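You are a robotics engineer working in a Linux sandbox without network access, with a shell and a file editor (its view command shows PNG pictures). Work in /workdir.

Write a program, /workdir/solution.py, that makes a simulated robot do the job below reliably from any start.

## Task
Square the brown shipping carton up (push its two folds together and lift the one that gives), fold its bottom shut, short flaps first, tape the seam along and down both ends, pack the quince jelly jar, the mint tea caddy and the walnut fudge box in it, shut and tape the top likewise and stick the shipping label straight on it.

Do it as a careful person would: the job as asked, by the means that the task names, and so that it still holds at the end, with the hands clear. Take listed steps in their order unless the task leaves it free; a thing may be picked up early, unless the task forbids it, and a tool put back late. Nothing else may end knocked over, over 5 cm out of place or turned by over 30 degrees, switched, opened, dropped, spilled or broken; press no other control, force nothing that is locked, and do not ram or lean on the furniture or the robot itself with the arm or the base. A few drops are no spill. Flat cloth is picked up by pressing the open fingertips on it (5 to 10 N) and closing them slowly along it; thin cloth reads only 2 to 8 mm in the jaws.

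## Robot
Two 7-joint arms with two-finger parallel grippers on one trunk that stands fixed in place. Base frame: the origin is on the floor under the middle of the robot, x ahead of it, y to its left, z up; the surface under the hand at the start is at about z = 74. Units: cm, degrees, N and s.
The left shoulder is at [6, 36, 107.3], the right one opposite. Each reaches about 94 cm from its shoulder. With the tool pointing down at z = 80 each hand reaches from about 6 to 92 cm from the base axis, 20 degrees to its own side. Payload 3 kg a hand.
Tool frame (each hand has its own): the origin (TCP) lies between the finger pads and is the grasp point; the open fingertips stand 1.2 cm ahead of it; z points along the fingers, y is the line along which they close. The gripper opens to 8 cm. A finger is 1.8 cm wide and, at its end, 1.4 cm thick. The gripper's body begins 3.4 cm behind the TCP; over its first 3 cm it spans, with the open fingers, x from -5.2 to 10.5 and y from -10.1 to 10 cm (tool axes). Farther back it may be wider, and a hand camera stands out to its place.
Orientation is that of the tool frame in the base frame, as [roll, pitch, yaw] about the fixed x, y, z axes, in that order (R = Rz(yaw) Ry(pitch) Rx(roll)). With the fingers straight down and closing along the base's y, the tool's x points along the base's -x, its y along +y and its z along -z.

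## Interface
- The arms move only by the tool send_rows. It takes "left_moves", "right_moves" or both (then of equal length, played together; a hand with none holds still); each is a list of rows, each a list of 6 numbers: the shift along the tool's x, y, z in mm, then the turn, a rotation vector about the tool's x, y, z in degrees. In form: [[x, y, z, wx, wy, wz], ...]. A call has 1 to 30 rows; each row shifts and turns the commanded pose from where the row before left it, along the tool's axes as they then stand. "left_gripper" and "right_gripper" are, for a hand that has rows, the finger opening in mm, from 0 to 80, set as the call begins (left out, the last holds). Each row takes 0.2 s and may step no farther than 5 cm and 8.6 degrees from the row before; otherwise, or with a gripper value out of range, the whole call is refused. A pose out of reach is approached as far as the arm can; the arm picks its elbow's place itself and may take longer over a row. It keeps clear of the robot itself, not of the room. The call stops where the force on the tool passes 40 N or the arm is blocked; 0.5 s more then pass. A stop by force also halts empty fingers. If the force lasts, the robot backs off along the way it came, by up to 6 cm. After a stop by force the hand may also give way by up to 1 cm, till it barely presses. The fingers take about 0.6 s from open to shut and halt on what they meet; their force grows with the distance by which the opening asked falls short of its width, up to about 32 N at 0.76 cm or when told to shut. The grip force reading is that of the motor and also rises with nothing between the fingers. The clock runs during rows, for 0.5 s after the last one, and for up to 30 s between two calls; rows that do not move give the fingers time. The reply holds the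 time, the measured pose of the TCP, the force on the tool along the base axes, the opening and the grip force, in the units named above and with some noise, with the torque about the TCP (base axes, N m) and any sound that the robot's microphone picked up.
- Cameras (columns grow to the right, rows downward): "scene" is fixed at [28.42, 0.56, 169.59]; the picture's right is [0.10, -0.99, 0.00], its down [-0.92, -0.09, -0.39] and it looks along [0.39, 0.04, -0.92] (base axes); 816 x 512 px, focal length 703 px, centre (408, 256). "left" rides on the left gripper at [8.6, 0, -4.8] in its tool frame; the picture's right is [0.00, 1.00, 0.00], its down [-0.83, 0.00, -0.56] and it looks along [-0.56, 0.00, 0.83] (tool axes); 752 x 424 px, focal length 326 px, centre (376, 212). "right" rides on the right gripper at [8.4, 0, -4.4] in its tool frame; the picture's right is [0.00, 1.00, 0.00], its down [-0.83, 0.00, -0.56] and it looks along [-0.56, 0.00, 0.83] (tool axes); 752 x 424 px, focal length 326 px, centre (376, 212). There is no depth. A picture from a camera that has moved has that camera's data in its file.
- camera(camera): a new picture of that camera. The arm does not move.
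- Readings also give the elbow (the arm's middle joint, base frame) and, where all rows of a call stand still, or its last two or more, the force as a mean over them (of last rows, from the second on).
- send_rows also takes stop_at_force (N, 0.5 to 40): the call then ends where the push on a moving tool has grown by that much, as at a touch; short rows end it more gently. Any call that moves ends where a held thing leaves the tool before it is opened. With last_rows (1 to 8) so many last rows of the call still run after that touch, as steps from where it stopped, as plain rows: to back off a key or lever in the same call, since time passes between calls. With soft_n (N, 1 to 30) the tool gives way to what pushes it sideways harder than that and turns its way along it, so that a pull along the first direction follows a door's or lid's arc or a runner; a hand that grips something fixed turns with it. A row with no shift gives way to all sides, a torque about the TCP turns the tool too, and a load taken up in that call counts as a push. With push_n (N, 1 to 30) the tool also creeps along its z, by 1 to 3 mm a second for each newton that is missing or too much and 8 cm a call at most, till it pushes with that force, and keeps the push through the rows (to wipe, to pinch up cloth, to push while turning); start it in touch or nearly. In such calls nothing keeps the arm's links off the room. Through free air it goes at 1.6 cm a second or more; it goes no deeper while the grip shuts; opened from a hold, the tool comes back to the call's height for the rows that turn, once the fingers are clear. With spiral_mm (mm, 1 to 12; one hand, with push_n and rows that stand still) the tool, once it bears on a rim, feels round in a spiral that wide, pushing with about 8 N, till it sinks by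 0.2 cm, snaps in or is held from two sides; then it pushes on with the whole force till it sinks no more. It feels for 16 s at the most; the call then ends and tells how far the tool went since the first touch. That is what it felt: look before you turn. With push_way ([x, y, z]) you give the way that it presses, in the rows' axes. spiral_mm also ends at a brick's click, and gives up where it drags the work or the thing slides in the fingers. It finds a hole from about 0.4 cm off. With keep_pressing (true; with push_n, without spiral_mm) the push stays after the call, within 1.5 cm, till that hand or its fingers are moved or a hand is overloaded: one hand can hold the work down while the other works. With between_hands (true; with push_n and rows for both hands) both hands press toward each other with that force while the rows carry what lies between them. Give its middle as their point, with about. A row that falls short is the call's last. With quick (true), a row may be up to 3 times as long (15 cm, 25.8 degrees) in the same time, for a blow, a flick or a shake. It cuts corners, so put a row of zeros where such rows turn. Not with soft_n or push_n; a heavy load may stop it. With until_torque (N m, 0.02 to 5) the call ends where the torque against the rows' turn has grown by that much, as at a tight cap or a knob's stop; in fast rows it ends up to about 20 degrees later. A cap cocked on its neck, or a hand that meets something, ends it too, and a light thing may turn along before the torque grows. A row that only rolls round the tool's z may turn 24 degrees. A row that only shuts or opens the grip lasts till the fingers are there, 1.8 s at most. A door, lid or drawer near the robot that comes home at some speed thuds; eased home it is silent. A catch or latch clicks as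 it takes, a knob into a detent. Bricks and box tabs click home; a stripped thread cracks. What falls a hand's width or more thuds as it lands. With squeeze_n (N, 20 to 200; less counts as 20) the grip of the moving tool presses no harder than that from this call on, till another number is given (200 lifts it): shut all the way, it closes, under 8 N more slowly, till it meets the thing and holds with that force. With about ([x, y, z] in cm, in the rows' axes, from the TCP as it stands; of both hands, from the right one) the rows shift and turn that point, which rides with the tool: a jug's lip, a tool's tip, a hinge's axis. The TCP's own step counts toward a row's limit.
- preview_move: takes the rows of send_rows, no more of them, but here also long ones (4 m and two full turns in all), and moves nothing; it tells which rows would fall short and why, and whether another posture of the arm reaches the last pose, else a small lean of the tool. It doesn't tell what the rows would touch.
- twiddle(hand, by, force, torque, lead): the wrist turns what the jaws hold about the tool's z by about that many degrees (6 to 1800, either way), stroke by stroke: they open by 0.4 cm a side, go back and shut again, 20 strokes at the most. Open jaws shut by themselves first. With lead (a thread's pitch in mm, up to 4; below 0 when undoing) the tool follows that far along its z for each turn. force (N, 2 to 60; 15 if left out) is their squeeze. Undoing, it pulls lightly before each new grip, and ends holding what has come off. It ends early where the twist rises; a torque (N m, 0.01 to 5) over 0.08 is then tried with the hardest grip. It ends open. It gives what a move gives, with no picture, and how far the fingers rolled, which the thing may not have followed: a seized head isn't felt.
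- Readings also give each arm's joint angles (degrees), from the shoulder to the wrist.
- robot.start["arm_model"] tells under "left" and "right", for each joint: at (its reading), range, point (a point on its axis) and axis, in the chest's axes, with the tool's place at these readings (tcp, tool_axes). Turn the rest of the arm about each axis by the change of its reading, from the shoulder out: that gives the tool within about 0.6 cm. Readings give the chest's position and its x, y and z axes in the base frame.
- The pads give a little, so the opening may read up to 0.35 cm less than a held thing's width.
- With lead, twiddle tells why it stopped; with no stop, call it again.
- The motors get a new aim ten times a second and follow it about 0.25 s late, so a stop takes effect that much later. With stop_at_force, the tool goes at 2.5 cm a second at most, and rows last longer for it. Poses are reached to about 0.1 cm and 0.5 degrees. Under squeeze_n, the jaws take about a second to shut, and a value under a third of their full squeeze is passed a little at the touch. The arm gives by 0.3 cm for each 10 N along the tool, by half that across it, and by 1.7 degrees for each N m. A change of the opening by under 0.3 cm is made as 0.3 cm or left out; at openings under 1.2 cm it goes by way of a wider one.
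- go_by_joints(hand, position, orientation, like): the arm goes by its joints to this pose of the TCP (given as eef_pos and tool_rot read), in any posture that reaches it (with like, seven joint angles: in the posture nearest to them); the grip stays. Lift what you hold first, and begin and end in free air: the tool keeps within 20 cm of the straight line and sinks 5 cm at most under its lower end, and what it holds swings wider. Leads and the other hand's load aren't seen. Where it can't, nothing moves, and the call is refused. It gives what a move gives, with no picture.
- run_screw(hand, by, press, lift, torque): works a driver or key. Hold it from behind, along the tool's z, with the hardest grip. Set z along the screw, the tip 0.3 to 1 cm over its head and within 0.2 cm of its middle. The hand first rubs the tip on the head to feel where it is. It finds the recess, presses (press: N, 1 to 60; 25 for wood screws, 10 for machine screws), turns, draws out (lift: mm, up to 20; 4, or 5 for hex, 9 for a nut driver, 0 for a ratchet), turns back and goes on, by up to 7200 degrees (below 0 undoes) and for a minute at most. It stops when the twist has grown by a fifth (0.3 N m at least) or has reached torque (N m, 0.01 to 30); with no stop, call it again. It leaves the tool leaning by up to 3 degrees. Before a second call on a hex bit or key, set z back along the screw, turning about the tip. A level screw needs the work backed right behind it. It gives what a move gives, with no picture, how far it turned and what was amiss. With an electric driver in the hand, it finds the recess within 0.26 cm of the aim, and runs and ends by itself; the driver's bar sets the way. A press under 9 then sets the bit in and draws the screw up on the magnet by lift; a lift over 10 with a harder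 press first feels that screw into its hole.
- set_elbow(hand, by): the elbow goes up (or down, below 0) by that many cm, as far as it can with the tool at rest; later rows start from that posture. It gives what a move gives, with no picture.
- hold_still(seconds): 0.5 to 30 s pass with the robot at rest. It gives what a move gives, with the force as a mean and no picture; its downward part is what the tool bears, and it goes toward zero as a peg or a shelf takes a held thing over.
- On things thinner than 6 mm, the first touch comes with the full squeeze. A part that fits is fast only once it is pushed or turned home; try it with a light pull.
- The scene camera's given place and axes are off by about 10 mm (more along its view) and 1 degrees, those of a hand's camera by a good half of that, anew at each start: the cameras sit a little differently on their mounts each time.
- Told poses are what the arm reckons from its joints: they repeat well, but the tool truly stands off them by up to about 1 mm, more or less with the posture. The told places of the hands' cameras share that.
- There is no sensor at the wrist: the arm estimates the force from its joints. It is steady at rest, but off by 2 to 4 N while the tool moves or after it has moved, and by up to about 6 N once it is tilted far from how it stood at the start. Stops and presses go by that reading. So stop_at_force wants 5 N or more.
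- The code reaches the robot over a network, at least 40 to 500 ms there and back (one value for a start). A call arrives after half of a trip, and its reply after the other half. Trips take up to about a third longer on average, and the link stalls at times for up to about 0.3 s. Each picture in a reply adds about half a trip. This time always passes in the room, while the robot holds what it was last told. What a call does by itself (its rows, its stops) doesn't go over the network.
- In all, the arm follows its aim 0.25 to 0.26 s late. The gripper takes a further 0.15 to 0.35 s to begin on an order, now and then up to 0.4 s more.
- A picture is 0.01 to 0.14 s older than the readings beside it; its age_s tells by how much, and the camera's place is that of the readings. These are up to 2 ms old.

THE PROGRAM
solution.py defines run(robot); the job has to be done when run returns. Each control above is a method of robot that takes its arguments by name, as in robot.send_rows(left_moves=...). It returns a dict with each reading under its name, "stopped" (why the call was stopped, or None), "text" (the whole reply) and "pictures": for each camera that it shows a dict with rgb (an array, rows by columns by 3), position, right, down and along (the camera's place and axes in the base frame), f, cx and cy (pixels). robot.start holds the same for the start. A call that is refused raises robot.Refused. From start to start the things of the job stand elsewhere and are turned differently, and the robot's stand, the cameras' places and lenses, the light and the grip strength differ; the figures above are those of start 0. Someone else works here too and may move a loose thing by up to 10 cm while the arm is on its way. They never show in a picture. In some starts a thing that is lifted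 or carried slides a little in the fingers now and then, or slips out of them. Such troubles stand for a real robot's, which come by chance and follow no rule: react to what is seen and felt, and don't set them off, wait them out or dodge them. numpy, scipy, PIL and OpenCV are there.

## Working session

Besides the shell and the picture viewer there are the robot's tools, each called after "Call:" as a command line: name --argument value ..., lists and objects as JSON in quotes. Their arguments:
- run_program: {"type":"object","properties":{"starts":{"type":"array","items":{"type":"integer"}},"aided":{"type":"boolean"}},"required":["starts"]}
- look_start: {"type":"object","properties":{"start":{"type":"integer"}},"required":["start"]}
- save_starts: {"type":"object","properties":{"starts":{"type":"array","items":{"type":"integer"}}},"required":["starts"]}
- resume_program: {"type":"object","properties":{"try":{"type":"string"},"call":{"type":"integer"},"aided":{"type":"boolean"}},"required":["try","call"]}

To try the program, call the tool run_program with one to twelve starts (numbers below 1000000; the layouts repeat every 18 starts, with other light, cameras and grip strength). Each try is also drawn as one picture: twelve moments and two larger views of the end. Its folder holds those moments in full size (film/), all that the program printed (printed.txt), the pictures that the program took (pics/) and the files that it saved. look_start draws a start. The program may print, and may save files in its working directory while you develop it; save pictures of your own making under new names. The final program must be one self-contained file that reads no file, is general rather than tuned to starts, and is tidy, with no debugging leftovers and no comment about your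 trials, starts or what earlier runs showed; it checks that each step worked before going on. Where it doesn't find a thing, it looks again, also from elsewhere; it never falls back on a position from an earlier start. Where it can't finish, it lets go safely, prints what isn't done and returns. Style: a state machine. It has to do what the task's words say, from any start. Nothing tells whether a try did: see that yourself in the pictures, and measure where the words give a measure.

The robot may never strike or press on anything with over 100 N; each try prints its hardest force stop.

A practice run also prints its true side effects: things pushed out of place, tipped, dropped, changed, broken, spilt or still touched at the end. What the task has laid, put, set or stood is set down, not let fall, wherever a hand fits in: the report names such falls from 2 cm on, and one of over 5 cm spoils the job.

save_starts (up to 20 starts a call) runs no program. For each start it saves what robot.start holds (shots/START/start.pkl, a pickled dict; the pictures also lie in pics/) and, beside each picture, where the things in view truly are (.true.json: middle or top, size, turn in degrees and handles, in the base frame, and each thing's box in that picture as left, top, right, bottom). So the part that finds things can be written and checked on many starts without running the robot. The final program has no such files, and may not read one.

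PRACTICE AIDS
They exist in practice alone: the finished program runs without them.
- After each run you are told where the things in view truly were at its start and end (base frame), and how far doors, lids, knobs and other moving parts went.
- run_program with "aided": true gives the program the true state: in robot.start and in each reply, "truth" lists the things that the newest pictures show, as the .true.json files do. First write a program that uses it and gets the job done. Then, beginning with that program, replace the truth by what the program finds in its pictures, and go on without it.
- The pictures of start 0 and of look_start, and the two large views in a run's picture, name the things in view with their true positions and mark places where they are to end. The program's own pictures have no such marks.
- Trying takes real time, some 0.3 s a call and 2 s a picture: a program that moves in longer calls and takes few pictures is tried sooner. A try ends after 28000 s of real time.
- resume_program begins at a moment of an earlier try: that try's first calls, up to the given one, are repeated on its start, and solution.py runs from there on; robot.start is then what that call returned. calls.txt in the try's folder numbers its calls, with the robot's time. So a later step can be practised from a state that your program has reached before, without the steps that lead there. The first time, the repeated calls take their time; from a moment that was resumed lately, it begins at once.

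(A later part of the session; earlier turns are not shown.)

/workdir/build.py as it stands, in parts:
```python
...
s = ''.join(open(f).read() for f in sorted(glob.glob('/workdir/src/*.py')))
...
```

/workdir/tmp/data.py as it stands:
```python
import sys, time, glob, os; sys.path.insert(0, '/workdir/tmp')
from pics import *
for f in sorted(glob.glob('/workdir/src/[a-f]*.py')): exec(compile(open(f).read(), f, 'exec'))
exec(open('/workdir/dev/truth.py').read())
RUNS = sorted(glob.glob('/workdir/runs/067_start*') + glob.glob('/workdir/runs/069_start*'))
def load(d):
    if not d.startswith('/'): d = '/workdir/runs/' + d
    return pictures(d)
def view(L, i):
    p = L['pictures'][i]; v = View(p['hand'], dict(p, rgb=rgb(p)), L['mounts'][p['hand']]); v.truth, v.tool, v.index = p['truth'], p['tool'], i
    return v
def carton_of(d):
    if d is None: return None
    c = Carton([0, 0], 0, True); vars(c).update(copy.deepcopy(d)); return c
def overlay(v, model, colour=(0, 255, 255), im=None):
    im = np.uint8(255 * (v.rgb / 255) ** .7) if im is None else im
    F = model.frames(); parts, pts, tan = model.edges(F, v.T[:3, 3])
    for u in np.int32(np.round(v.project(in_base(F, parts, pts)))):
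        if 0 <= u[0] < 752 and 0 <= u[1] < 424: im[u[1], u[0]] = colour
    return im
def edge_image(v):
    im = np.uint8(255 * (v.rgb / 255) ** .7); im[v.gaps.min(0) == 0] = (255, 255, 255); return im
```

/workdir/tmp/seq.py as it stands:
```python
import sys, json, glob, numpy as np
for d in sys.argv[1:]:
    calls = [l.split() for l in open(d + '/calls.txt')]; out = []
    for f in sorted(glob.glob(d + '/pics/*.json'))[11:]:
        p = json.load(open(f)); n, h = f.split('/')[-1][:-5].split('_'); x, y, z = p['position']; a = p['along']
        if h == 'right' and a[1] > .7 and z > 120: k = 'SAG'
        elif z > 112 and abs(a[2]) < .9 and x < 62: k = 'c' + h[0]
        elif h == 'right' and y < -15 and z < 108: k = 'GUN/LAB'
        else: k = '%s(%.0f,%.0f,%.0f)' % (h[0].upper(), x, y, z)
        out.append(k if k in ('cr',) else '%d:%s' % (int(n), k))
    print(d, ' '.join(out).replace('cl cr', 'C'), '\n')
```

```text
truly, at the end (base frame, cm): brown shipping carton middle [63.2, -13.4, 79.2], turned 174.0 degrees; shipping label middle [63.7, -9.2, 84.5], turned -96.0 degrees; brown shipping carton front top flap middle [63.6, -9.6, 84.3], turned to 90.3 degrees (shut 90.0, open 0.0); brown shipping carton right top flap middle [56.5, -4.9, 83.9], turned to 90.0 degrees (shut 90.0, open 0.0); red tape gun middle [68.4, -45.8, 78.1], turned -6.0 degrees; gift board middle [68.3, 22.7, 74.6], turned -93.0 degrees; mailing board middle [71.6, -40.3, 74.6], turned -95.0 degrees; brown shipping carton left top flap middle [71.1, -6.6, 83.9], turned to 90.5 degrees (shut 90.0, open 0.0); brown shipping carton back top flap middle [64.0, -1.9, 84.3], turned to 90.3 degrees (shut 90.0, open 0.0); brown shipping carton right wall middle [52.7, -4.6, 79.2], turned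 to 88.7 degrees (shut 90.0, open 0.0)
truly, parts that move: brown shipping carton back bottom flap turns from 90 (shut) to 0 (open) degrees: 0 at the start, -1.5 to 90.4 on the way, 90 at the end; brown shipping carton back wall turns from 90 (shut) to 0 (open) degrees: 178 at the start, 45 to 178 on the way, 91.3 at the end; brown shipping carton back top flap turns from 90 (shut) to 0 (open) degrees: 0 at the start, -119.8 to 90.3 on the way, 90.3 at the end; brown shipping carton front bottom flap turns from 90 (shut) to 0 (open) degrees: 0 at the start, -2 to 90.3 on the way, 90 at the end; brown shipping carton left bottom flap turns from 90 (shut) to 0 (open) degrees: 0 at the start, -1.5 to 150.7 on the way, 89.7 at the end; brown shipping carton left wall turns from 90 (shut) to 0 (open) degrees: 2 at the start, 2 to 135 on the way, 88.7 at the end; brown shipping carton right bottom flap turns from 90 (shut) to 0 (open) degrees: -0 at the start, -0 to 151.3 on the way, 89.7 at the end; brown shipping carton right wall turns from 90 (shut) to 0 (open) degrees: 2 at the start, 2 to 135 on the way, 88.7 at the end
The carton is packed, taped and labelled.

start 128: the program ran to its end; ended at 1115 s after 398 calls; force stops 1, the hardest at 40 N; side effects: none; picture: runs/125_start128/film.png
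truly, at the start (base frame, cm): brown shipping carton middle [69.2, 1.5, 74.2], turned -90.0 degrees; quince jelly jar middle [80.8, 21.1, 78.7], turned 69.0 degrees; brown shipping carton inside top [64.7, 1.5, 81.8], turned -90.0 degrees; mint tea caddy middle [71.9, 24.6, 78.9], turned 69.0 degrees; walnut fudge box middle [63.1, 28.0, 77.2], turned 69.0 degrees; shipping label middle [79.1, -34.9, 82.7], turned -98.0 degrees; gift board middle [71.9, 24.6, 74.6], turned 69.0 degrees; brown shipping carton back bottom flap middle [60.3, -13.5, 75.1], turned to 0.0 degrees (shut 90.0, open 0.0); brown shipping carton back wall middle [69.2, -13.5, 75.1], turned to 178.0 degrees (shut 90.0, open 0.0); brown shipping carton back top flap middle [78.1, -13.5, 75.1], turned to 0.0 degrees (shut 90.0, open 0.0); brown shipping carton front bottom flap middle [60.3, 1.5, 74.2], turned to 0.0 degrees (shut 90.0, open 0.0); brown shipping carton left bottom flap middle [60.7, 5.0, 74.8], turned to 0.0 degrees (shut 90.0, open 0.0); brown shipping carton left wall middle [69.2, 5.0, 74.8], turned to 2.0 degrees (shut 90.0, open 0.0); label feeder middle [81.7, -35.3, 78.9], turned -98.0 degrees; brown shipping carton front top flap middle [78.1, 1.5, 74.2], turned to 0.0 degrees (shut 90.0, open 0.0); brown shipping carton left top flap middle [77.7, 5.0, 74.8], turned to 0.0 degrees (shut 90.0, open 0.0)
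truly, at the end (base frame, cm): brown shipping carton middle [63.4, -13.6, 79.2], turned 172.0 degrees; shipping label middle [63.9, -9.7, 84.5], turned -97.0 degrees; brown shipping carton front top flap middle [64.0, -9.8, 84.3], turned to 90.3 degrees (shut 90.0, open 0.0); red tape gun middle [67.8, -46.1, 78.1], turned -8.0 degrees; brown shipping carton right top flap middle [57.0, -4.8, 83.9], turned to 89.9 degrees (shut 90.0, open 0.0); mailing board middle [71.3, -41.0, 74.6], turned -98.0 degrees; brown shipping carton left top flap middle [71.6, -7.0, 83.9], turned to 90.0 degrees (shut 90.0, open 0.0); gift board middle [71.9, 24.6, 74.6], turned 69.0 degrees; brown shipping carton back top flap middle [64.6, -2.1, 84.3], turned to 90.3 degrees (shut 90.0, open 0.0); brown shipping carton right wall middle [53.2, -4.4, 79.2], turned to 88.4 degrees (shut 90.0, open 0.0)
truly, parts that move: brown shipping carton back bottom flap turns from 90 (shut) to 0 (open) degrees: 0 at the start, -1.5 to 90.3 on the way, 90 at the end; brown shipping carton back wall turns from 90 (shut) to 0 (open) degrees: 178 at the start, 45 to 178 on the way, 91.6 at the end; brown shipping carton back top flap turns from 90 (shut) to 0 (open) degrees: 0 at the start, -121 to 90.3 on the way, 90.3 at the end; brown shipping carton front bottom flap turns from 90 (shut) to 0 (open) degrees: 0 at the start, -2.2 to 90.3 on the way, 90 at the end; brown shipping carton left bottom flap turns from 90 (shut) to 0 (open) degrees: 0 at the start, -1.5 to 149.4 on the way, 89.7 at the end; brown shipping carton left wall turns from 90 (shut) to 0 (open) degrees: 2 at the start, 2 to 135 on the way, 88.4 at the end; brown shipping carton front top flap turns from 90 (shut) to 0 (open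) degrees: 0 at the start, -121.1 to 90.3 on the way, 90.3 at the end; brown shipping carton left top flap turns from 90 (shut) to 0 (open) degrees: 0 at the start, 0 to 146.9 on the way, 90 at the end
The carton is packed, taped and labelled.

start 129: the program ran to its end; ended at 1164 s after 399 calls; force stops 0; side effects: none; picture: runs/125_start129/film.png
truly, at the start (base frame, cm): brown shipping carton middle [64.2, 6.5, 74.2], turned -90.0 degrees; quince jelly jar middle [54.6, 26.0, 78.7], turned -83.0 degrees; brown shipping carton inside top [59.7, 6.5, 81.8], turned -90.0 degrees; mint tea caddy middle [64.0, 27.2, 78.9], turned -83.0 degrees; walnut fudge box middle [73.5, 28.5, 77.2], turned -83.0 degrees; shipping label middle [73.0, -29.9, 82.7], turned -100.0 degrees; label feeder middle [75.5, -30.3, 78.9], turned -100.0 degrees; brown shipping carton back wall middle [64.2, -8.5, 75.1], turned to 178.0 degrees (shut 90.0, open 0.0); brown shipping carton back top flap middle [73.1, -8.5, 75.1], turned to 0.0 degrees (shut 90.0, open 0.0); brown shipping carton back bottom flap middle [55.3, -8.5, 75.1], turned to 0.0 degrees (shut 90.0, open 0.0); gift board middle [64.0, 27.2, 74.6], turned -83.0 degrees; mailing board middle [64.9, -35.8, 74.6], turned -100.0 degrees; red tape gun middle [62.6, -40.6, 78.1], turned -10.0 degrees; brown shipping carton left bottom flap middle [55.7, 10.0, 74.8], turned to 0.0 degrees (shut 90.0, open 0.0); laundry lamp switch middle [64.0, 61.6, 110.1], turned to 12.0 degrees (shut -12.0, open 12.0); brown shipping carton left wall middle [64.2, 10.0, 74.8], turned to 2.0 degrees (shut 90.0, open 0.0)
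truly, at the end (base frame, cm): brown shipping carton middle [59.8, -8.3, 79.2], turned 179.0 degrees; shipping label middle [59.7, -4.4, 84.5], turned -91.0 degrees; laundry lamp switch middle [64.0, 61.6, 110.1], turned to 12.0 degrees (shut -12.0, open 12.0); red tape gun middle [61.6, -40.3, 78.1], turned -11.0 degrees; mailing board middle [65.0, -35.8, 74.6], turned -100.0 degrees; gift board middle [64.0, 27.2, 74.6], turned -83.0 degrees; label feeder middle [75.7, -30.3, 78.9], turned -100.0 degrees; brown shipping carton front top flap middle [59.8, -4.4, 84.3], turned to 90.3 degrees (shut 90.0, open 0.0); brown shipping carton back top flap middle [59.6, 3.3, 84.3], turned to 90.3 degrees (shut 90.0, open 0.0); brown shipping carton back wall middle [59.6, 7.1, 79.2], turned to 91.5 degrees (shut 90.0, open 0.0); brown shipping carton right top flap middle [52.3, -0.4, 83.9], turned to 90.0 degrees (shut 90.0, open 0.0)
truly, parts that move: brown shipping carton back wall turns from 90 (shut) to 0 (open) degrees: 178 at the start, 45 to 178 on the way, 91.5 at the end; brown shipping carton back top flap turns from 90 (shut) to 0 (open) degrees: 0 at the start, -120.9 to 90.3 on the way, 90.3 at the end; brown shipping carton back bottom flap turns from 90 (shut) to 0 (open) degrees: 0 at the start, -1.4 to 90.4 on the way, 90 at the end; brown shipping carton left bottom flap turns from 90 (shut) to 0 (open) degrees: 0 at the start, -1.5 to 149.2 on the way, 89.7 at the end; laundry lamp switch turns from -12 (shut) to 12 (open) degrees: 12 at the start, 12 to 12 on the way, 12 at the end; brown shipping carton left wall turns from 90 (shut) to 0 (open) degrees: 2 at the start, 2 to 135 on the way, 88.5 at the end; breaker panel door turns from 0 (shut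) to 100 (open) degrees: 0 at the start, 0 to 0 on the way, 0 at the end; brown shipping carton right bottom flap turns from 90 (shut) to 0 (open) degrees: -0 at the start, -0 to 154.4 on the way, 89.7 at the end
The carton is packed, taped and labelled.

start 130: the program ran to its end; ended at 1271 s after 431 calls; force stops 4, the hardest at 40 N; side effects: none; picture: runs/125_start130/film.png
truly, at the start (base frame, cm): brown shipping carton middle [64.2, 11.5, 74.2], turned -90.0 degrees; quince jelly jar middle [54.5, 29.8, 78.7], turned -80.0 degrees; brown shipping carton inside top [59.7, 11.5, 81.8], turned -90.0 degrees; mint tea caddy middle [63.9, 31.3, 78.9], turned -80.0 degrees; walnut fudge box middle [73.2, 32.9, 77.2], turned -80.0 degrees; shipping label middle [73.3, -22.8, 82.7], turned -86.0 degrees; brown shipping carton back bottom flap middle [55.3, -3.5, 75.1], turned to 0.0 degrees (shut 90.0, open 0.0); brown shipping carton right bottom flap middle [55.7, -7.0, 74.4], turned to -0.0 degrees (shut 90.0, open 0.0); gift board middle [63.9, 31.3, 74.6], turned -80.0 degrees; brown shipping carton front bottom flap middle [55.3, 11.5, 74.2], turned to 0.0 degrees (shut 90.0, open 0.0); brown shipping carton back wall middle [64.2, -3.5, 75.1], turned to 178.0 degrees (shut 90.0, open 0.0); brown shipping carton left bottom flap middle [55.7, 15.0, 74.8], turned to 0.0 degrees (shut 90.0, open 0.0); brown shipping carton left wall middle [64.2, 15.0, 74.8], turned to 2.0 degrees (shut 90.0, open 0.0); brown shipping carton left top flap middle [72.7, 15.0, 74.8], turned to 0.0 degrees (shut 90.0, open 0.0); brown shipping carton back top flap middle [73.1, -3.5, 75.1], turned to 0.0 degrees (shut 90.0, open 0.0); brown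 shipping carton front top flap middle [73.1, 11.5, 74.2], turned to 0.0 degrees (shut 90.0, open 0.0)
truly, at the end (base frame, cm): brown shipping carton middle [59.8, -3.2, 79.2], turned -180.0 degrees; shipping label middle [60.0, 1.0, 84.5], turned -89.0 degrees; red tape gun middle [64.9, -36.0, 78.1], turned 5.0 degrees; brown shipping carton back top flap middle [59.4, 8.3, 84.3], turned to 90.2 degrees (shut 90.0, open 0.0); gift board middle [63.9, 31.3, 74.6], turned -80.0 degrees; brown shipping carton back wall middle [59.4, 12.2, 79.2], turned to 91.6 degrees (shut 90.0, open 0.0); brown shipping carton right top flap middle [52.2, 4.5, 83.9], turned to 89.9 degrees (shut 90.0, open 0.0); mailing board middle [67.0, -30.4, 74.6], turned -86.0 degrees; label feeder middle [76.1, -22.6, 78.9], turned -86.0 degrees; brown shipping carton left top flap middle [67.0, 4.4, 83.9], turned to 89.9 degrees (shut 90.0, open 0.0); brown shipping carton front top flap middle [59.8, 0.6, 84.3], turned to 90.2 degrees (shut 90.0, open 0.0); brown shipping carton right wall middle [48.4, 4.4, 79.2], turned to 88.4 degrees (shut 90.0, open 0.0)
truly, parts that move: brown shipping carton back bottom flap turns from 90 (shut) to 0 (open) degrees: 0 at the start, -1.5 to 90.4 on the way, 90 at the end; brown shipping carton right bottom flap turns from 90 (shut) to 0 (open) degrees: -0 at the start, -0 to 151.7 on the way, 89.7 at the end; brown shipping carton front bottom flap turns from 90 (shut) to 0 (open) degrees: 0 at the start, -2.2 to 90.4 on the way, 90 at the end; brown shipping carton back wall turns from 90 (shut) to 0 (open) degrees: 178 at the start, 45 to 178 on the way, 91.6 at the end; brown shipping carton left bottom flap turns from 90 (shut) to 0 (open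) degrees: 0 at the start, -2.9 to 152.8 on the way, 89.7 at the end; brown shipping carton left wall turns from 90 (shut) to 0 (open) degrees: 2 at the start, 2 to 135 on the way, 88.4 at the end; brown shipping carton left top flap turns from 90 (shut) to 0 (open) degrees: 0 at the start, 0 to 147.1 on the way, 89.9 at the end; brown shipping carton back top flap turns from 90 (shut) to 0 (open) degrees: 0 at the start, -122 to 90.3 on the way, 90.2 at the end
The carton is packed, taped and labelled.

start 131: the program ran to its end; ended at 1081 s after 401 calls; force stops 0; side effects: none; picture: runs/125_start131/film.png
truly, at the start (base frame, cm): brown shipping carton middle [69.2, 1.5, 74.2], turned -90.0 degrees; quince jelly jar middle [61.9, 22.7, 78.7], turned -83.0 degrees; brown shipping carton inside top [64.7, 1.5, 81.8], turned -90.0 degrees; mint tea caddy middle [71.3, 23.9, 78.9], turned -83.0 degrees; walnut fudge box middle [80.7, 25.1, 77.2], turned -83.0 degrees; shipping label middle [76.6, -31.2, 82.7], turned -88.0 degrees; brown shipping carton back bottom flap middle [60.3, -13.5, 75.1], turned to 0.0 degrees (shut 90.0, open 0.0); brown shipping carton back wall middle [69.2, -13.5, 75.1], turned to 178.0 degrees (shut 90.0, open 0.0); gift board middle [71.3, 23.9, 74.6], turned -83.0 degrees; label feeder middle [79.2, -31.1, 78.9], turned -88.0 degrees; mailing board middle [69.8, -38.6, 74.6], turned -88.0 degrees; red tape gun middle [68.6, -43.8, 78.1], turned 2.0 degrees; brown shipping carton right top flap middle [77.7, -17.0, 74.4], turned to -0.0 degrees (shut 90.0, open 0.0); brown shipping carton back top flap middle [78.1, -13.5, 75.1], turned to 0.0 degrees (shut 90.0, open 0.0); brown shipping carton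 left bottom flap middle [60.7, 5.0, 74.8], turned to 0.0 degrees (shut 90.0, open 0.0); brown shipping carton front bottom flap middle [60.3, 1.5, 74.2], turned to 0.0 degrees (shut 90.0, open 0.0)
truly, at the end (base frame, cm): brown shipping carton middle [63.7, -13.1, 79.2], turned 173.0 degrees; shipping label middle [64.2, -8.9, 84.5], turned -97.0 degrees; brown shipping carton front top flap middle [64.2, -9.3, 84.3], turned to 90.2 degrees (shut 90.0, open 0.0); red tape gun middle [68.2, -44.7, 78.1], turned 1.0 degrees; brown shipping carton right top flap middle [57.2, -4.5, 83.9], turned to 89.9 degrees (shut 90.0, open 0.0); mailing board middle [70.0, -38.6, 74.6], turned -88.0 degrees; label feeder middle [79.4, -31.0, 78.9], turned -88.0 degrees; gift board middle [71.3, 23.9, 74.6], turned -83.0 degrees; brown shipping carton left top flap middle [71.8, -6.4, 83.9], turned to 89.9 degrees (shut 90.0, open 0.0)
truly, parts that move: brown shipping carton back bottom flap turns from 90 (shut) to 0 (open) degrees: 0 at the start, -1.5 to 90.3 on the way, 90 at the end; brown shipping carton back wall turns from 90 (shut) to 0 (open) degrees: 178 at the start, 45 to 178 on the way, 91.3 at the end; brown shipping carton right top flap turns from 90 (shut) to 0 (open) degrees: -0 at the start, -1.5 to 93.7 on the way, 89.9 at the end; brown shipping carton back top flap turns from 90 (shut) to 0 (open) degrees: 0 at the start, -118.8 to 90.3 on the way, 90.2 at the end; brown shipping carton left bottom flap turns from 90 (shut) to 0 (open) degrees: 0 at the start, -1.4 to 149.2 on the way, 89.7 at the end; brown shipping carton front bottom flap turns from 90 (shut) to 0 (open) degrees: 0 at the start, -1.9 to 90.3 on the way, 90 at the end; brown shipping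 carton right bottom flap turns from 90 (shut) to 0 (open) degrees: -0 at the start, -0 to 152.3 on the way, 89.7 at the end; brown shipping carton right wall turns from 90 (shut) to 0 (open) degrees: 2 at the start, 2 to 135 on the way, 88.7 at the end
The carton is packed, taped and labelled.

start 132: the program ran to its end; ended at 1177 s after 394 calls; force stops 0; side effects: none; picture: runs/125_start132/film.png
truly, at the start (base frame, cm): brown shipping carton middle [69.2, 1.5, 74.2], turned -90.0 degrees; quince jelly jar middle [60.0, 26.1, 78.7], turned -101.0 degrees; brown shipping carton inside top [64.7, 1.5, 81.8], turned -90.0 degrees; mint tea caddy middle [69.3, 24.3, 78.9], turned -101.0 degrees; walnut fudge box middle [78.6, 22.5, 77.2], turned -101.0 degrees; shipping label middle [77.7, -34.9, 82.7], turned -90.0 degrees; brown shipping carton back bottom flap middle [60.3, -13.5, 75.1], turned to 0.0 degrees (shut 90.0, open 0.0); gift board middle [69.3, 24.3, 74.6], turned -101.0 degrees; brown shipping carton back wall middle [69.2, -13.5, 75.1], turned to 178.0 degrees (shut 90.0, open 0.0); brown shipping carton front bottom flap middle [60.3, 1.5, 74.2], turned to 0.0 degrees (shut 90.0, open 0.0); brown shipping carton back top flap middle [78.1, -13.5, 75.1], turned to 0.0 degrees (shut 90.0, open 0.0); brown shipping carton left bottom flap middle [60.7, 5.0, 74.8], turned to 0.0 degrees (shut 90.0, open 0.0); brown shipping carton left wall middle [69.2, 5.0, 74.8], turned to 2.0 degrees (shut 90.0, open 0.0); brown shipping carton front top flap middle [78.1, 1.5, 74.2], turned to 0.0 degrees (shut 90.0, open 0.0); label feeder middle [80.3, -34.9, 78.9], turned -90.0 degrees; brown shipping carton left top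 flap middle [77.7, 5.0, 74.8], turned to 0.0 degrees (shut 90.0, open 0.0)
truly, at the end (base frame, cm): brown shipping carton middle [63.0, -13.3, 79.2], turned 174.0 degrees; shipping label middle [63.3, -9.4, 84.5], turned -96.0 degrees; brown shipping carton front top flap middle [63.4, -9.5, 84.3], turned to 90.3 degrees (shut 90.0, open 0.0); brown shipping carton right top flap middle [56.3, -4.8, 83.9], turned to 90.0 degrees (shut 90.0, open 0.0); red tape gun middle [67.9, -47.9, 78.1], turned -1.0 degrees; gift board middle [69.3, 24.3, 74.6], turned -101.0 degrees; mailing board middle [70.8, -42.0, 74.6], turned -90.0 degrees; brown shipping carton left top flap middle [71.0, -6.5, 83.9], turned to 90.0 degrees (shut 90.0, open 0.0); label feeder middle [80.5, -34.9, 78.9], turned -90.0 degrees; brown shipping carton back top flap middle [63.9, -1.8, 84.3], turned to 90.3 degrees (shut 90.0, open 0.0); brown shipping carton right wall middle [52.5, -4.5, 79.2], turned to 88.9 degrees (shut 90.0, open 0.0)
truly, parts that move: brown shipping carton back bottom flap turns from 90 (shut) to 0 (open) degrees: 0 at the start, -1.5 to 90.4 on the way, 90 at the end; brown shipping carton back wall turns from 90 (shut) to 0 (open) degrees: 178 at the start, 45 to 178 on the way, 91.1 at the end; brown shipping carton front bottom flap turns from 90 (shut) to 0 (open) degrees: 0 at the start, -2.1 to 90.4 on the way, 90 at the end; brown shipping carton back top flap turns from 90 (shut) to 0 (open) degrees: 0 at the start, -120 to 90.3 on the way, 90.3 at the end; brown shipping carton left bottom flap turns from 90 (shut) to 0 (open) degrees: 0 at the start, -1.4 to 150.8 on the way, 89.7 at the end; brown shipping carton left wall turns from 90 (shut) to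 0 (open) degrees: 2 at the start, 2 to 135 on the way, 88.9 at the end; brown shipping carton front top flap turns from 90 (shut) to 0 (open) degrees: 0 at the start, -120.1 to 90.3 on the way, 90.3 at the end; brown shipping carton left top flap turns from 90 (shut) to 0 (open) degrees: 0 at the start, 0 to 145.4 on the way, 90 at the end
The carton is packed, taped and labelled.

start 133: the program ran to its end; ended at 1157 s after 397 calls; force stops 0; side effects: none; picture: runs/125_start133/film.png
truly, at the start (base frame, cm): brown shipping carton middle [64.2, -3.5, 74.2], turned -90.0 degrees; quince jelly jar middle [55.7, 24.4, 78.7], turned -115.0 degrees; brown shipping carton inside top [59.7, -3.5, 81.8], turned -90.0 degrees; mint tea caddy middle [64.3, 20.4, 78.9], turned -115.0 degrees; walnut fudge box middle [72.9, 16.4, 77.2], turned -115.0 degrees; shipping label middle [70.2, -37.4, 82.7], turned -84.0 degrees; brown shipping carton back bottom flap middle [55.3, -18.5, 75.1], turned to 0.0 degrees (shut 90.0, open 0.0); brown shipping carton back wall middle [64.2, -18.5, 75.1], turned to 178.0 degrees (shut 90.0, open 0.0); brown shipping carton back top flap middle [73.1, -18.5, 75.1], turned to 0.0 degrees (shut 90.0, open 0.0); label feeder middle [72.8, -37.1, 78.9], turned -84.0 degrees; brown shipping carton front bottom flap middle [55.3, -3.5, 74.2], turned to 0.0 degrees (shut 90.0, open 0.0); brown shipping carton left bottom flap middle [55.7, 0.0, 74.8], turned to 0.0 degrees (shut 90.0, open 0.0); brown shipping carton left wall middle [64.2, 0.0, 74.8], turned to 2.0 degrees (shut 90.0, open 0.0); gift board middle [64.3, 20.4, 74.6], turned -115.0 degrees; mailing board middle [63.9, -45.2, 74.6], turned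 -84.0 degrees; brown shipping carton front top flap middle [73.1, -3.5, 74.2], turned to 0.0 degrees (shut 90.0, open 0.0)
truly, at the end (base frame, cm): brown shipping carton middle [58.4, -18.3, 79.2], turned 179.0 degrees; shipping label middle [60.1, -14.2, 84.5], turned -91.0 degrees; brown shipping carton front top flap middle [58.5, -14.5, 84.3], turned to 90.3 degrees (shut 90.0, open 0.0); brown shipping carton right top flap middle [51.0, -10.4, 83.9], turned to 90.0 degrees (shut 90.0, open 0.0); brown shipping carton left top flap middle [65.8, -10.9, 83.9], turned to 90.0 degrees (shut 90.0, open 0.0); brown shipping carton back top flap middle [58.3, -6.8, 84.3], turned to 90.3 degrees (shut 90.0, open 0.0); label feeder middle [73.0, -37.1, 78.9], turned -85.0 degrees; red tape gun middle [62.0, -51.0, 78.1], turned 5.0 degrees; brown shipping carton right wall middle [47.2, -10.4, 79.2], turned to 88.6 degrees (shut 90.0, open 0.0); mailing board middle [64.2, -45.1, 74.6], turned -85.0 degrees; gift board middle [64.3, 20.4, 74.6], turned -115.0 degrees; brown shipping carton left wall middle [69.6, -10.8, 79.2], turned to 88.6 degrees (shut 90.0, open 0.0)
truly, parts that move: brown shipping carton back bottom flap turns from 90 (shut) to 0 (open) degrees: 0 at the start, -1.5 to 90.4 on the way, 90 at the end; brown shipping carton back wall turns from 90 (shut) to 0 (open) degrees: 178 at the start, 45 to 178 on the way, 91.4 at the end; brown shipping carton back top flap turns from 90 (shut) to 0 (open) degrees: 0 at the start, -118.5 to 90.3 on the way, 90.3 at the end; brown shipping carton front bottom flap turns from 90 (shut) to 0 (open) degrees: 0 at the start, -2.1 to 90.4 on the way, 90 at the end; brown shipping carton left bottom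 flap turns from 90 (shut) to 0 (open) degrees: 0 at the start, -1.8 to 152.9 on the way, 89.7 at the end; brown shipping carton left wall turns from 90 (shut) to 0 (open) degrees: 2 at the start, 2 to 135 on the way, 88.6 at the end; brown shipping carton front top flap turns from 90 (shut) to 0 (open) degrees: 0 at the start, -122.4 to 90.3 on the way, 90.3 at the end; brown shipping carton right wall turns from 90 (shut) to 0 (open) degrees: 2 at the start, 2 to 135 on the way, 88.6 at the end
The carton is packed, taped and labelled.

start 134: the program ran to its end; ended at 1250 s after 417 calls; force stops 0; side effects: none; picture: runs/125_start134/film.png
truly, at the start (base frame, cm): brown shipping carton middle [64.2, 6.5, 74.2], turned -90.0 degrees; quince jelly jar middle [70.9, 27.8, 78.7], turned 96.0 degrees; brown shipping carton inside top [59.7, 6.5, 81.8], turned -90.0 degrees; mint tea caddy middle [61.4, 26.8, 78.9], turned 96.0 degrees; walnut fudge box middle [52.0, 25.8, 77.2], turned 96.0 degrees; shipping label middle [72.3, -28.4, 82.7], turned -90.0 degrees; gift board middle [61.4, 26.8, 74.6], turned 96.0 degrees; brown shipping carton left bottom flap middle [55.7, 10.0, 74.8], turned to 0.0 degrees (shut 90.0, open 0.0); brown shipping carton back bottom flap middle [55.3, -8.5, 75.1], turned to 0.0 degrees (shut 90.0, open 0.0); brown shipping carton back wall middle [64.2, -8.5, 75.1], turned to 178.0 degrees (shut 90.0, open 0.0); brown shipping carton front bottom flap middle [55.3, 6.5, 74.2], turned to 0.0 degrees (shut 90.0, open 0.0); brown shipping carton left wall middle [64.2, 10.0, 74.8], turned to 2.0 degrees (shut 90.0, open 0.0); label feeder middle [74.9, -28.4, 78.9], turned -90.0 degrees; mailing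 board middle [65.3, -35.5, 74.6], turned -90.0 degrees; red tape gun middle [63.8, -40.7, 78.1], turned 0.0 degrees; brown shipping carton back top flap middle [73.1, -8.5, 75.1], turned to 0.0 degrees (shut 90.0, open 0.0)
truly, at the end (base frame, cm): brown shipping carton middle [60.1, -8.3, 79.2], turned 180.0 degrees; shipping label middle [60.2, -4.4, 84.5], turned -90.0 degrees; red tape gun middle [62.7, -40.9, 78.1], turned 0.0 degrees; gift board middle [61.4, 26.8, 74.6], turned 96.0 degrees; mailing board middle [65.4, -35.5, 74.6], turned -90.0 degrees; label feeder middle [75.0, -28.4, 78.9], turned -90.0 degrees; brown shipping carton front top flap middle [60.2, -4.4, 84.3], turned to 90.3 degrees (shut 90.0, open 0.0); brown shipping carton back top flap middle [59.8, 3.3, 84.3], turned to 90.3 degrees (shut 90.0, open 0.0); brown shipping carton back wall middle [59.9, 7.1, 79.2], turned to 91.5 degrees (shut 90.0, open 0.0); brown shipping carton right top flap middle [52.6, -0.5, 83.9], turned to 90.0 degrees (shut 90.0, open 0.0)
truly, parts that move: brown shipping carton left bottom flap turns from 90 (shut) to 0 (open) degrees: 0 at the start, -1.4 to 152.6 on the way, 89.7 at the end; brown shipping carton back bottom flap turns from 90 (shut) to 0 (open) degrees: 0 at the start, -1.4 to 90.4 on the way, 90 at the end; brown shipping carton back wall turns from 90 (shut) to 0 (open) degrees: 178 at the start, 45 to 178 on the way, 91.5 at the end; brown shipping carton front bottom flap turns from 90 (shut) to 0 (open) degrees: 0 at the start, -2.1 to 90.4 on the way, 90 at the end; brown shipping carton left wall turns from 90 (shut) to 0 (open) degrees: 2 at the start, 2 to 135 on the way, 88.5 at the end; brown shipping carton back top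 flap turns from 90 (shut) to 0 (open) degrees: 0 at the start, -118.9 to 90.3 on the way, 90.3 at the end; brown shipping carton right bottom flap turns from 90 (shut) to 0 (open) degrees: -0 at the start, -0 to 155.2 on the way, 89.8 at the end; brown shipping carton right wall turns from 90 (shut) to 0 (open) degrees: 2 at the start, 2 to 135 on the way, 88.5 at the end
The carton is packed, taped and labelled.

start 135: the program ran to its end; ended at 1126 s after 397 calls; force stops 0; side effects: none; picture: runs/125_start135/film.png
truly, at the start (base frame, cm): brown shipping carton middle [64.2, 11.5, 74.2], turned -90.0 degrees; quince jelly jar middle [54.0, 34.7, 78.7], turned -98.0 degrees; brown shipping carton inside top [59.7, 11.5, 81.8], turned -90.0 degrees; mint tea caddy middle [63.5, 33.4, 78.9], turned -98.0 degrees; walnut fudge box middle [72.9, 32.2, 77.2], turned -98.0 degrees; shipping label middle [72.7, -24.4, 82.7], turned -89.0 degrees; brown shipping carton back bottom flap middle [55.3, -3.5, 75.1], turned to 0.0 degrees (shut 90.0, open 0.0); brown shipping carton back wall middle [64.2, -3.5, 75.1], turned to 178.0 degrees (shut 90.0, open 0.0); brown shipping carton front bottom flap middle [55.3, 11.5, 74.2], turned to 0.0 degrees (shut 90.0, open 0.0); brown shipping carton left bottom flap middle [55.7, 15.0, 74.8], turned to 0.0 degrees (shut 90.0, open 0.0); laundry lamp switch middle [64.0, 66.6, 110.1], turned to 12.0 degrees (shut -12.0, open 12.0); brown shipping carton back top flap middle [73.1, -3.5, 75.1], turned to 0.0 degrees (shut 90.0, open 0.0); brown shipping carton left wall middle [64.2, 15.0, 74.8], turned to 2.0 degrees (shut 90.0, open 0.0); label feeder middle [75.3, -24.3, 78.9], turned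 -89.0 degrees; mailing board middle [65.9, -31.7, 74.6], turned -89.0 degrees; brown shipping carton front top flap middle [73.1, 11.5, 74.2], turned to 0.0 degrees (shut 90.0, open 0.0)
truly, at the end (base frame, cm): brown shipping carton middle [59.8, -3.3, 79.2], turned -180.0 degrees; shipping label middle [59.8, 0.7, 84.5], turned -90.0 degrees; laundry lamp switch middle [64.0, 66.6, 110.1], turned to 12.0 degrees (shut -12.0, open 12.0); red tape gun middle [63.5, -37.1, 78.1], turned 0.0 degrees; brown shipping carton back top flap middle [59.4, 8.2, 84.3], turned to 90.3 degrees (shut 90.0, open 0.0); gift board middle [63.5, 33.4, 74.6], turned -98.0 degrees; mailing board middle [66.0, -31.7, 74.6], turned -89.0 degrees; brown shipping carton back wall middle [59.4, 12.0, 79.2], turned to 91.5 degrees (shut 90.0, open 0.0); brown shipping carton right top flap middle [52.2, 4.4, 83.9], turned to 90.0 degrees (shut 90.0, open 0.0); label feeder middle [75.5, -24.3, 78.9], turned -89.0 degrees; brown shipping carton left top flap middle [67.0, 4.3, 83.9], turned to 90.0 degrees (shut 90.0, open 0.0); brown shipping carton front top flap middle [59.8, 0.5, 84.3], turned to 90.3 degrees (shut 90.0, open 0.0)
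truly, parts that move: brown shipping carton back bottom flap turns from 90 (shut) to 0 (open) degrees: 0 at the start, -1.5 to 90.4 on the way, 90 at the end; brown shipping carton back wall turns from 90 (shut) to 0 (open) degrees: 178 at the start, 45 to 178 on the way, 91.5 at the end; brown shipping carton front bottom flap turns from 90 (shut) to 0 (open) degrees: 0 at the start, -2 to 90.4 on the way, 90 at the end; brown shipping carton left bottom flap turns from 90 (shut) to 0 (open) degrees: 0 at the start, -1.5 to 151 on the way, 89.7 at the end; laundry lamp switch turns from -12 (shut) to 12 (open) degrees: 12 at the start, 12 to 12 on the way, 12 at the end; brown shipping carton back top flap turns from 90 (shut) to 0 (open) degrees: 0 at the start, -120 to 90.3 on the way, 90.3 at the end; brown shipping carton left wall turns from 90 (shut) to 0 (open) degrees: 2 at the start, 2 to 135 on the way, 88.5 at the end; brown shipping carton front top flap turns from 90 (shut) to 0 (open) degrees: 0 at the start, -120.6 to 90.3 on the way, 90.3 at the end
The carton is packed, taped and labelled.
```

```bash
cd /workdir && export OMP_NUM_THREADS=1 && python3 build.py final && md5sum solution.py tmp/solution_final_new.py && python3 - <<'E'
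from PIL import Image
import numpy as np, glob, cv2
tiles=[]
for d in sorted(glob.glob('runs/125_*')):
    pair=[]
    for k in ('near','far'):
        try: im=np.array(Image.open(d+'/end_%s.png'%k)).astype(float)
        except FileNotFoundError: im=np.zeros((200,250,3))+1
        im=np.uint8(255*(im/np.percentile(im[40:170],97)).clip(0,1)); im=np.ascontiguousarray(im[:200,:250])
        cv2.putText(im,d[-3:]+' '+k,(4,110),0,.5,(0,0,255),2); pair.append(im)
    tiles.append(np.hstack(pair))
Image.fromarray(np.vstack([np.hstack(tiles[i:i+3]) for i in range(0,12,3)])).save('tmp/m.png')
E
head -3 runs/125_start130/calls.txt; for n in 126 128 130; do echo == $n; awk 'NF>4' runs/125_start$n/calls.txt | head; done; python3 tmp/seq.py runs/125_start126 runs/125_start128 runs/125_start130 runs/125_start135
```

```text
final 1766 lines
b2b8706fb4ad7518cde4fb33a5aff847  solution.py
b2b8706fb4ad7518cde4fb33a5aff847  tmp/solution_final_new.py
1 2.5 s send_rows
2 4.2 s send_rows
3 4.5 s camera
== 126
== 128
== 130
runs/125_start126 18:C 30:C 62:C 80:C 92:C 106:C 118:C 123:GUN/LAB 131:SAG 134:cl 179:C 191:C 206:C 217:C 230:C 233:L(83,41,98) cr 248:L(59,16,106) 250:L(64,36,97) cr 266:L(55,5,105) 268:L(64,45,95) cr 283:L(59,10,103) 293:C 296:C 308:C 319:C 332:C 348:C 352:GUN/LAB 360:SAG 363:cl 404:C 408:GUN/LAB 417:cl 426:cl 435:C 446:C 450:L(33,22,103) 454:R(80,-22,110) 

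runs/125_start128 18:C 30:C 62:C 80:C 93:C 105:C 117:C 122:GUN/LAB 130:SAG 133:cl 178:C 191:C 204:C 215:C 226:C 229:L(84,28,98) cr 244:L(65,5,106) 246:L(64,28,97) cr 261:L(60,-5,105) 264:L(67,37,95) cr 279:L(65,0,103) 288:C 292:C 302:C 313:C 324:C 340:C 344:GUN/LAB 351:SAG 354:cl 398:C 402:GUN/LAB 410:cl 420:cl 428:C 440:C 444:L(40,15,103) 448:R(83,-31,110) 

runs/125_start130 18:C 30:C 63:C 78:C 90:C 104:C 117:C 121:GUN/LAB 130:SAG 133:cl 178:C 191:C 205:C 216:C 227:C 230:L(53,37,98) cr 247:L(60,16,106) 249:L(55,30,97) cr 265:L(56,5,105) 267:L(72,43,95) cr 283:L(59,11,103) 293:C 296:C 309:C 319:C 330:C 348:C 352:GUN/LAB 360:SAG 363:cl 404:C 409:GUN/LAB 417:cl 426:cl 436:cl 445:cl 455:cl 463:C 474:C 479:L(33,22,103) 483:R(80,-22,110) 

runs/125_start135 19:C 31:C 64:C 81:C 94:C 108:C 121:C 125:GUN/LAB 134:SAG 137:cl 182:C 194:C 208:C 219:C 231:C 234:L(55,42,98) cr 251:L(60,15,106) 253:L(55,35,97) cr 268:L(56,5,105) 271:L(74,41,94) cr 286:L(59,10,103) 295:C 298:C 311:C 322:C 335:C 351:C 355:GUN/LAB 363:SAG 366:cl 407:C 411:GUN/LAB 420:cl 428:C 440:C 444:L(33,22,103) 448:R(80,-22,110) 
```

View /workdir/tmp/m.png

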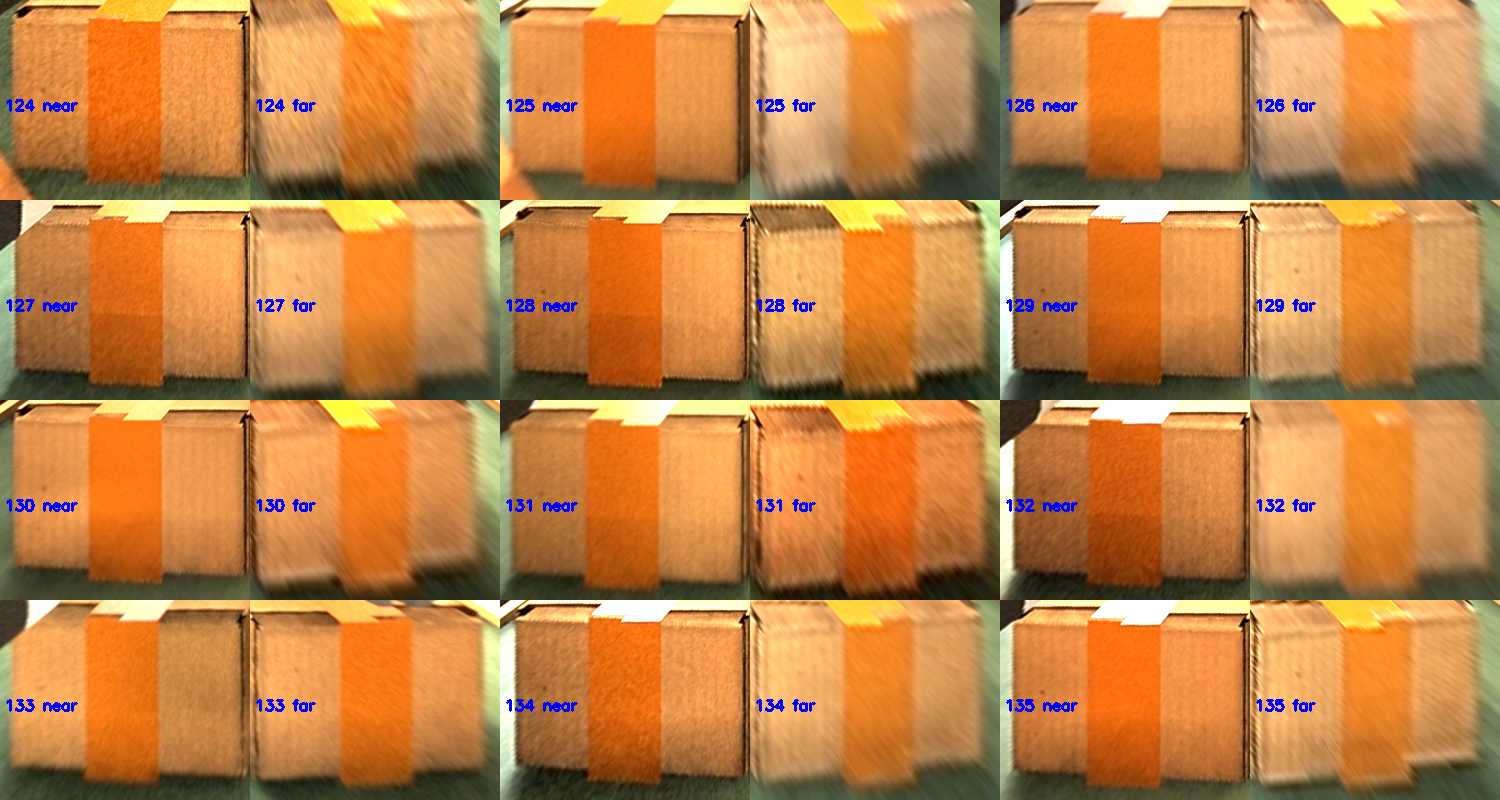

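```bash
cd /workdir && export OMP_NUM_THREADS=1 && grep -n "VISITS\|RESUME_" solution.py | head; sed -n 1011,1029p solution.py; sed -n 346,425p runs/125_start130/calls.txt | tail -62 | awk '{printf "%s:%s:%s  ", $1,$2,$4}'; echo; echo; tail -45 runs/125_start135/calls.txt | awk '{printf "%s:%s:%s  ", $1,$2,$4}'; echo; ls runs/125_start130/pics | tail -24 | tr '\n' ' '; python3 - <<'E'
from PIL import Image
import numpy as np, cv2
ims=[]
for r,n in ((130,417),(130,426),(130,436),(130,455),(126,417),(126,426),(128,410),(128,420),(135,420)):
    im=np.uint8(255*(np.array(Image.open('/workdir/runs/125_start%d/pics/%d_left.png'%(r,n)).convert('RGB'))/255)**.7)
    im=np.ascontiguousarray(im[:330,126:626]); cv2.putText(im,'%d %d'%(r,n),(5,30),0,1,(255,255,0),2); ims.append(im)
Image.fromarray(np.vstack([np.hstack(ims[i:i+3]) for i in (0,3,6)])).save('/workdir/tmp/m2.png')
E
```

```text
1020:VISITS = 7
1023:RESUME_HOLDING = {'take_gun': 'return_gun', 'align_gun': 'return_gun', 'tape': 'return_gun', 'pick_gift': 'put_gift',
1025:RESUME_EMPTY = {'square': 'check_square', 'slide_back': 'fold_long_flaps', 'tip_over': 'stand_up', 'stick_label': 'smooth_label',
1734:        return (RESUME_HOLDING if self.held else RESUME_EMPTY).get(state, state)
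1752:        if job.visit == VISITS:
def label_pose(F, x, z, pitch):
    """The hand pitched forward with one finger over the other, as it holds the label's end."""
    return F @ placed(axes([sin(pitch), 0, -cos(pitch)], -Y), [0, 0, TIP], [x, 0, z])


# ---------------------------------------------------------------- the job

STEPS = ['squaring the carton', 'shutting the bottom', 'taping the bottom', 'packing the gifts', 'shutting the top',
         'taping the top', 'sticking the label on']
VISITS = 7

# Where a state is taken up after a setback, if not at its own beginning: with a thing in the hand, and without.
RESUME_HOLDING = {'take_gun': 'return_gun', 'align_gun': 'return_gun', 'tape': 'return_gun', 'pick_gift': 'put_gift',
                  'pick_toppled_gift': 'set_gift_down', 'take_label': 'stick_label'}
RESUME_EMPTY = {'square': 'check_square', 'slide_back': 'fold_long_flaps', 'tip_over': 'stand_up', 'stick_label': 'smooth_label',
                **dict.fromkeys(('align_gun', 'tape', 'return_gun'), 'check_tape'),
                **dict.fromkeys(('pick_gift', 'put_gift', 'pick_toppled_gift', 'set_gift_down'), 'seek_gift')}


364:1089.3:send_rows  365:1092.1:send_rows  366:1092.5:camera  367:1097.8:send_rows  368:1102.9:send_rows  369:1104.7:hold_still  370:1106.8:send_rows  371:1108.5:send_rows  372:1112.5:send_rows  373:1115.1:send_rows  374:1117.9:send_rows  375:1118.1:camera  376:1121.4:send_rows  377:1126.4:send_rows  378:1128.1:hold_still  379:1130.1:send_rows  380:1131.7:send_rows  381:1135.8:send_rows  382:1138.3:send_rows  383:1141.1:send_rows  384:1141.4:camera  385:1144.7:send_rows  386:1149.7:send_rows  387:1151.5:hold_still  388:1153.5:send_rows  389:1155.1:send_rows  390:1159.1:send_rows  391:1161.7:send_rows  392:1164.4:send_rows  393:1164.7:camera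  394:1168.0:send_rows  395:1173.0:send_rows  396:1174.8:hold_still  397:1176.8:send_rows  398:1178.4:send_rows  399:1182.4:send_rows  400:1185.0:send_rows  401:1187.8:send_rows  402:1188.1:camera  403:1191.5:send_rows  404:1197.9:send_rows  405:1200.3:send_rows  406:1206.5:send_rows  407:1208.1:send_rows  408:1210.9:go_by_joints  409:1213.7:send_rows  410:1214.0:camera  411:1214.4:camera  412:1218.2:send_rows  413:1220.6:send_rows  414:1222.4:send_rows  415:1225.0:send_rows  416:1231.8:send_rows  417:1238.6:send_rows  418:1242.6:send_rows  419:1244.6:send_rows  420:1247.4:send_rows  421:1247.7:camera  422:1248.1:camera  423:1251.9:send_rows  424:1256.1:send_rows  425:1256.3:camera  

353:1011.5:send_rows  354:1013.4:send_rows  355:1016.1:send_rows  356:1016.3:camera  357:1016.5:camera  358:1020.1:send_rows  359:1022.8:send_rows  360:1022.9:camera  361:1027.4:go_by_joints  362:1029.5:send_rows  363:1033.8:send_rows  364:1036.2:send_rows  365:1040.1:send_rows  366:1042.2:send_rows  367:1044.9:send_rows  368:1045.1:camera  369:1050.3:send_rows  370:1056.7:send_rows  371:1059.0:send_rows  372:1065.1:send_rows  373:1066.6:send_rows  374:1069.2:go_by_joints  375:1071.8:send_rows  376:1072.0:camera  377:1072.3:camera  378:1075.8:send_rows  379:1078.1:send_rows  380:1079.8:send_rows  381:1082.0:send_rows  382:1088.7:send_rows  383:1095.4:send_rows  384:1099.3:send_rows  385:1101.2:send_rows  386:1103.9:send_rows  387:1104.0:camera  388:1104.4:camera  389:1108.2:send_rows  390:1112.3:send_rows  391:1112.5:camera  392:1113.8:send_rows  393:1117.2:send_rows  394:1120.4:send_rows  395:1120.5:camera  396:1121.5:send_rows  397:1125.7:send_rows  
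409_right.json 409_right.png 417_left.json 417_left.png 426_left.json 426_left.png 436_left.json 436_left.png 445_left.json 445_left.png 455_left.json 455_left.png 463_left.json 463_left.png 464_right.json 464_right.png 474_left.json 474_left.png 475_right.json 475_right.png 479_left.json 479_left.png 483_right.json 483_right.png 
```

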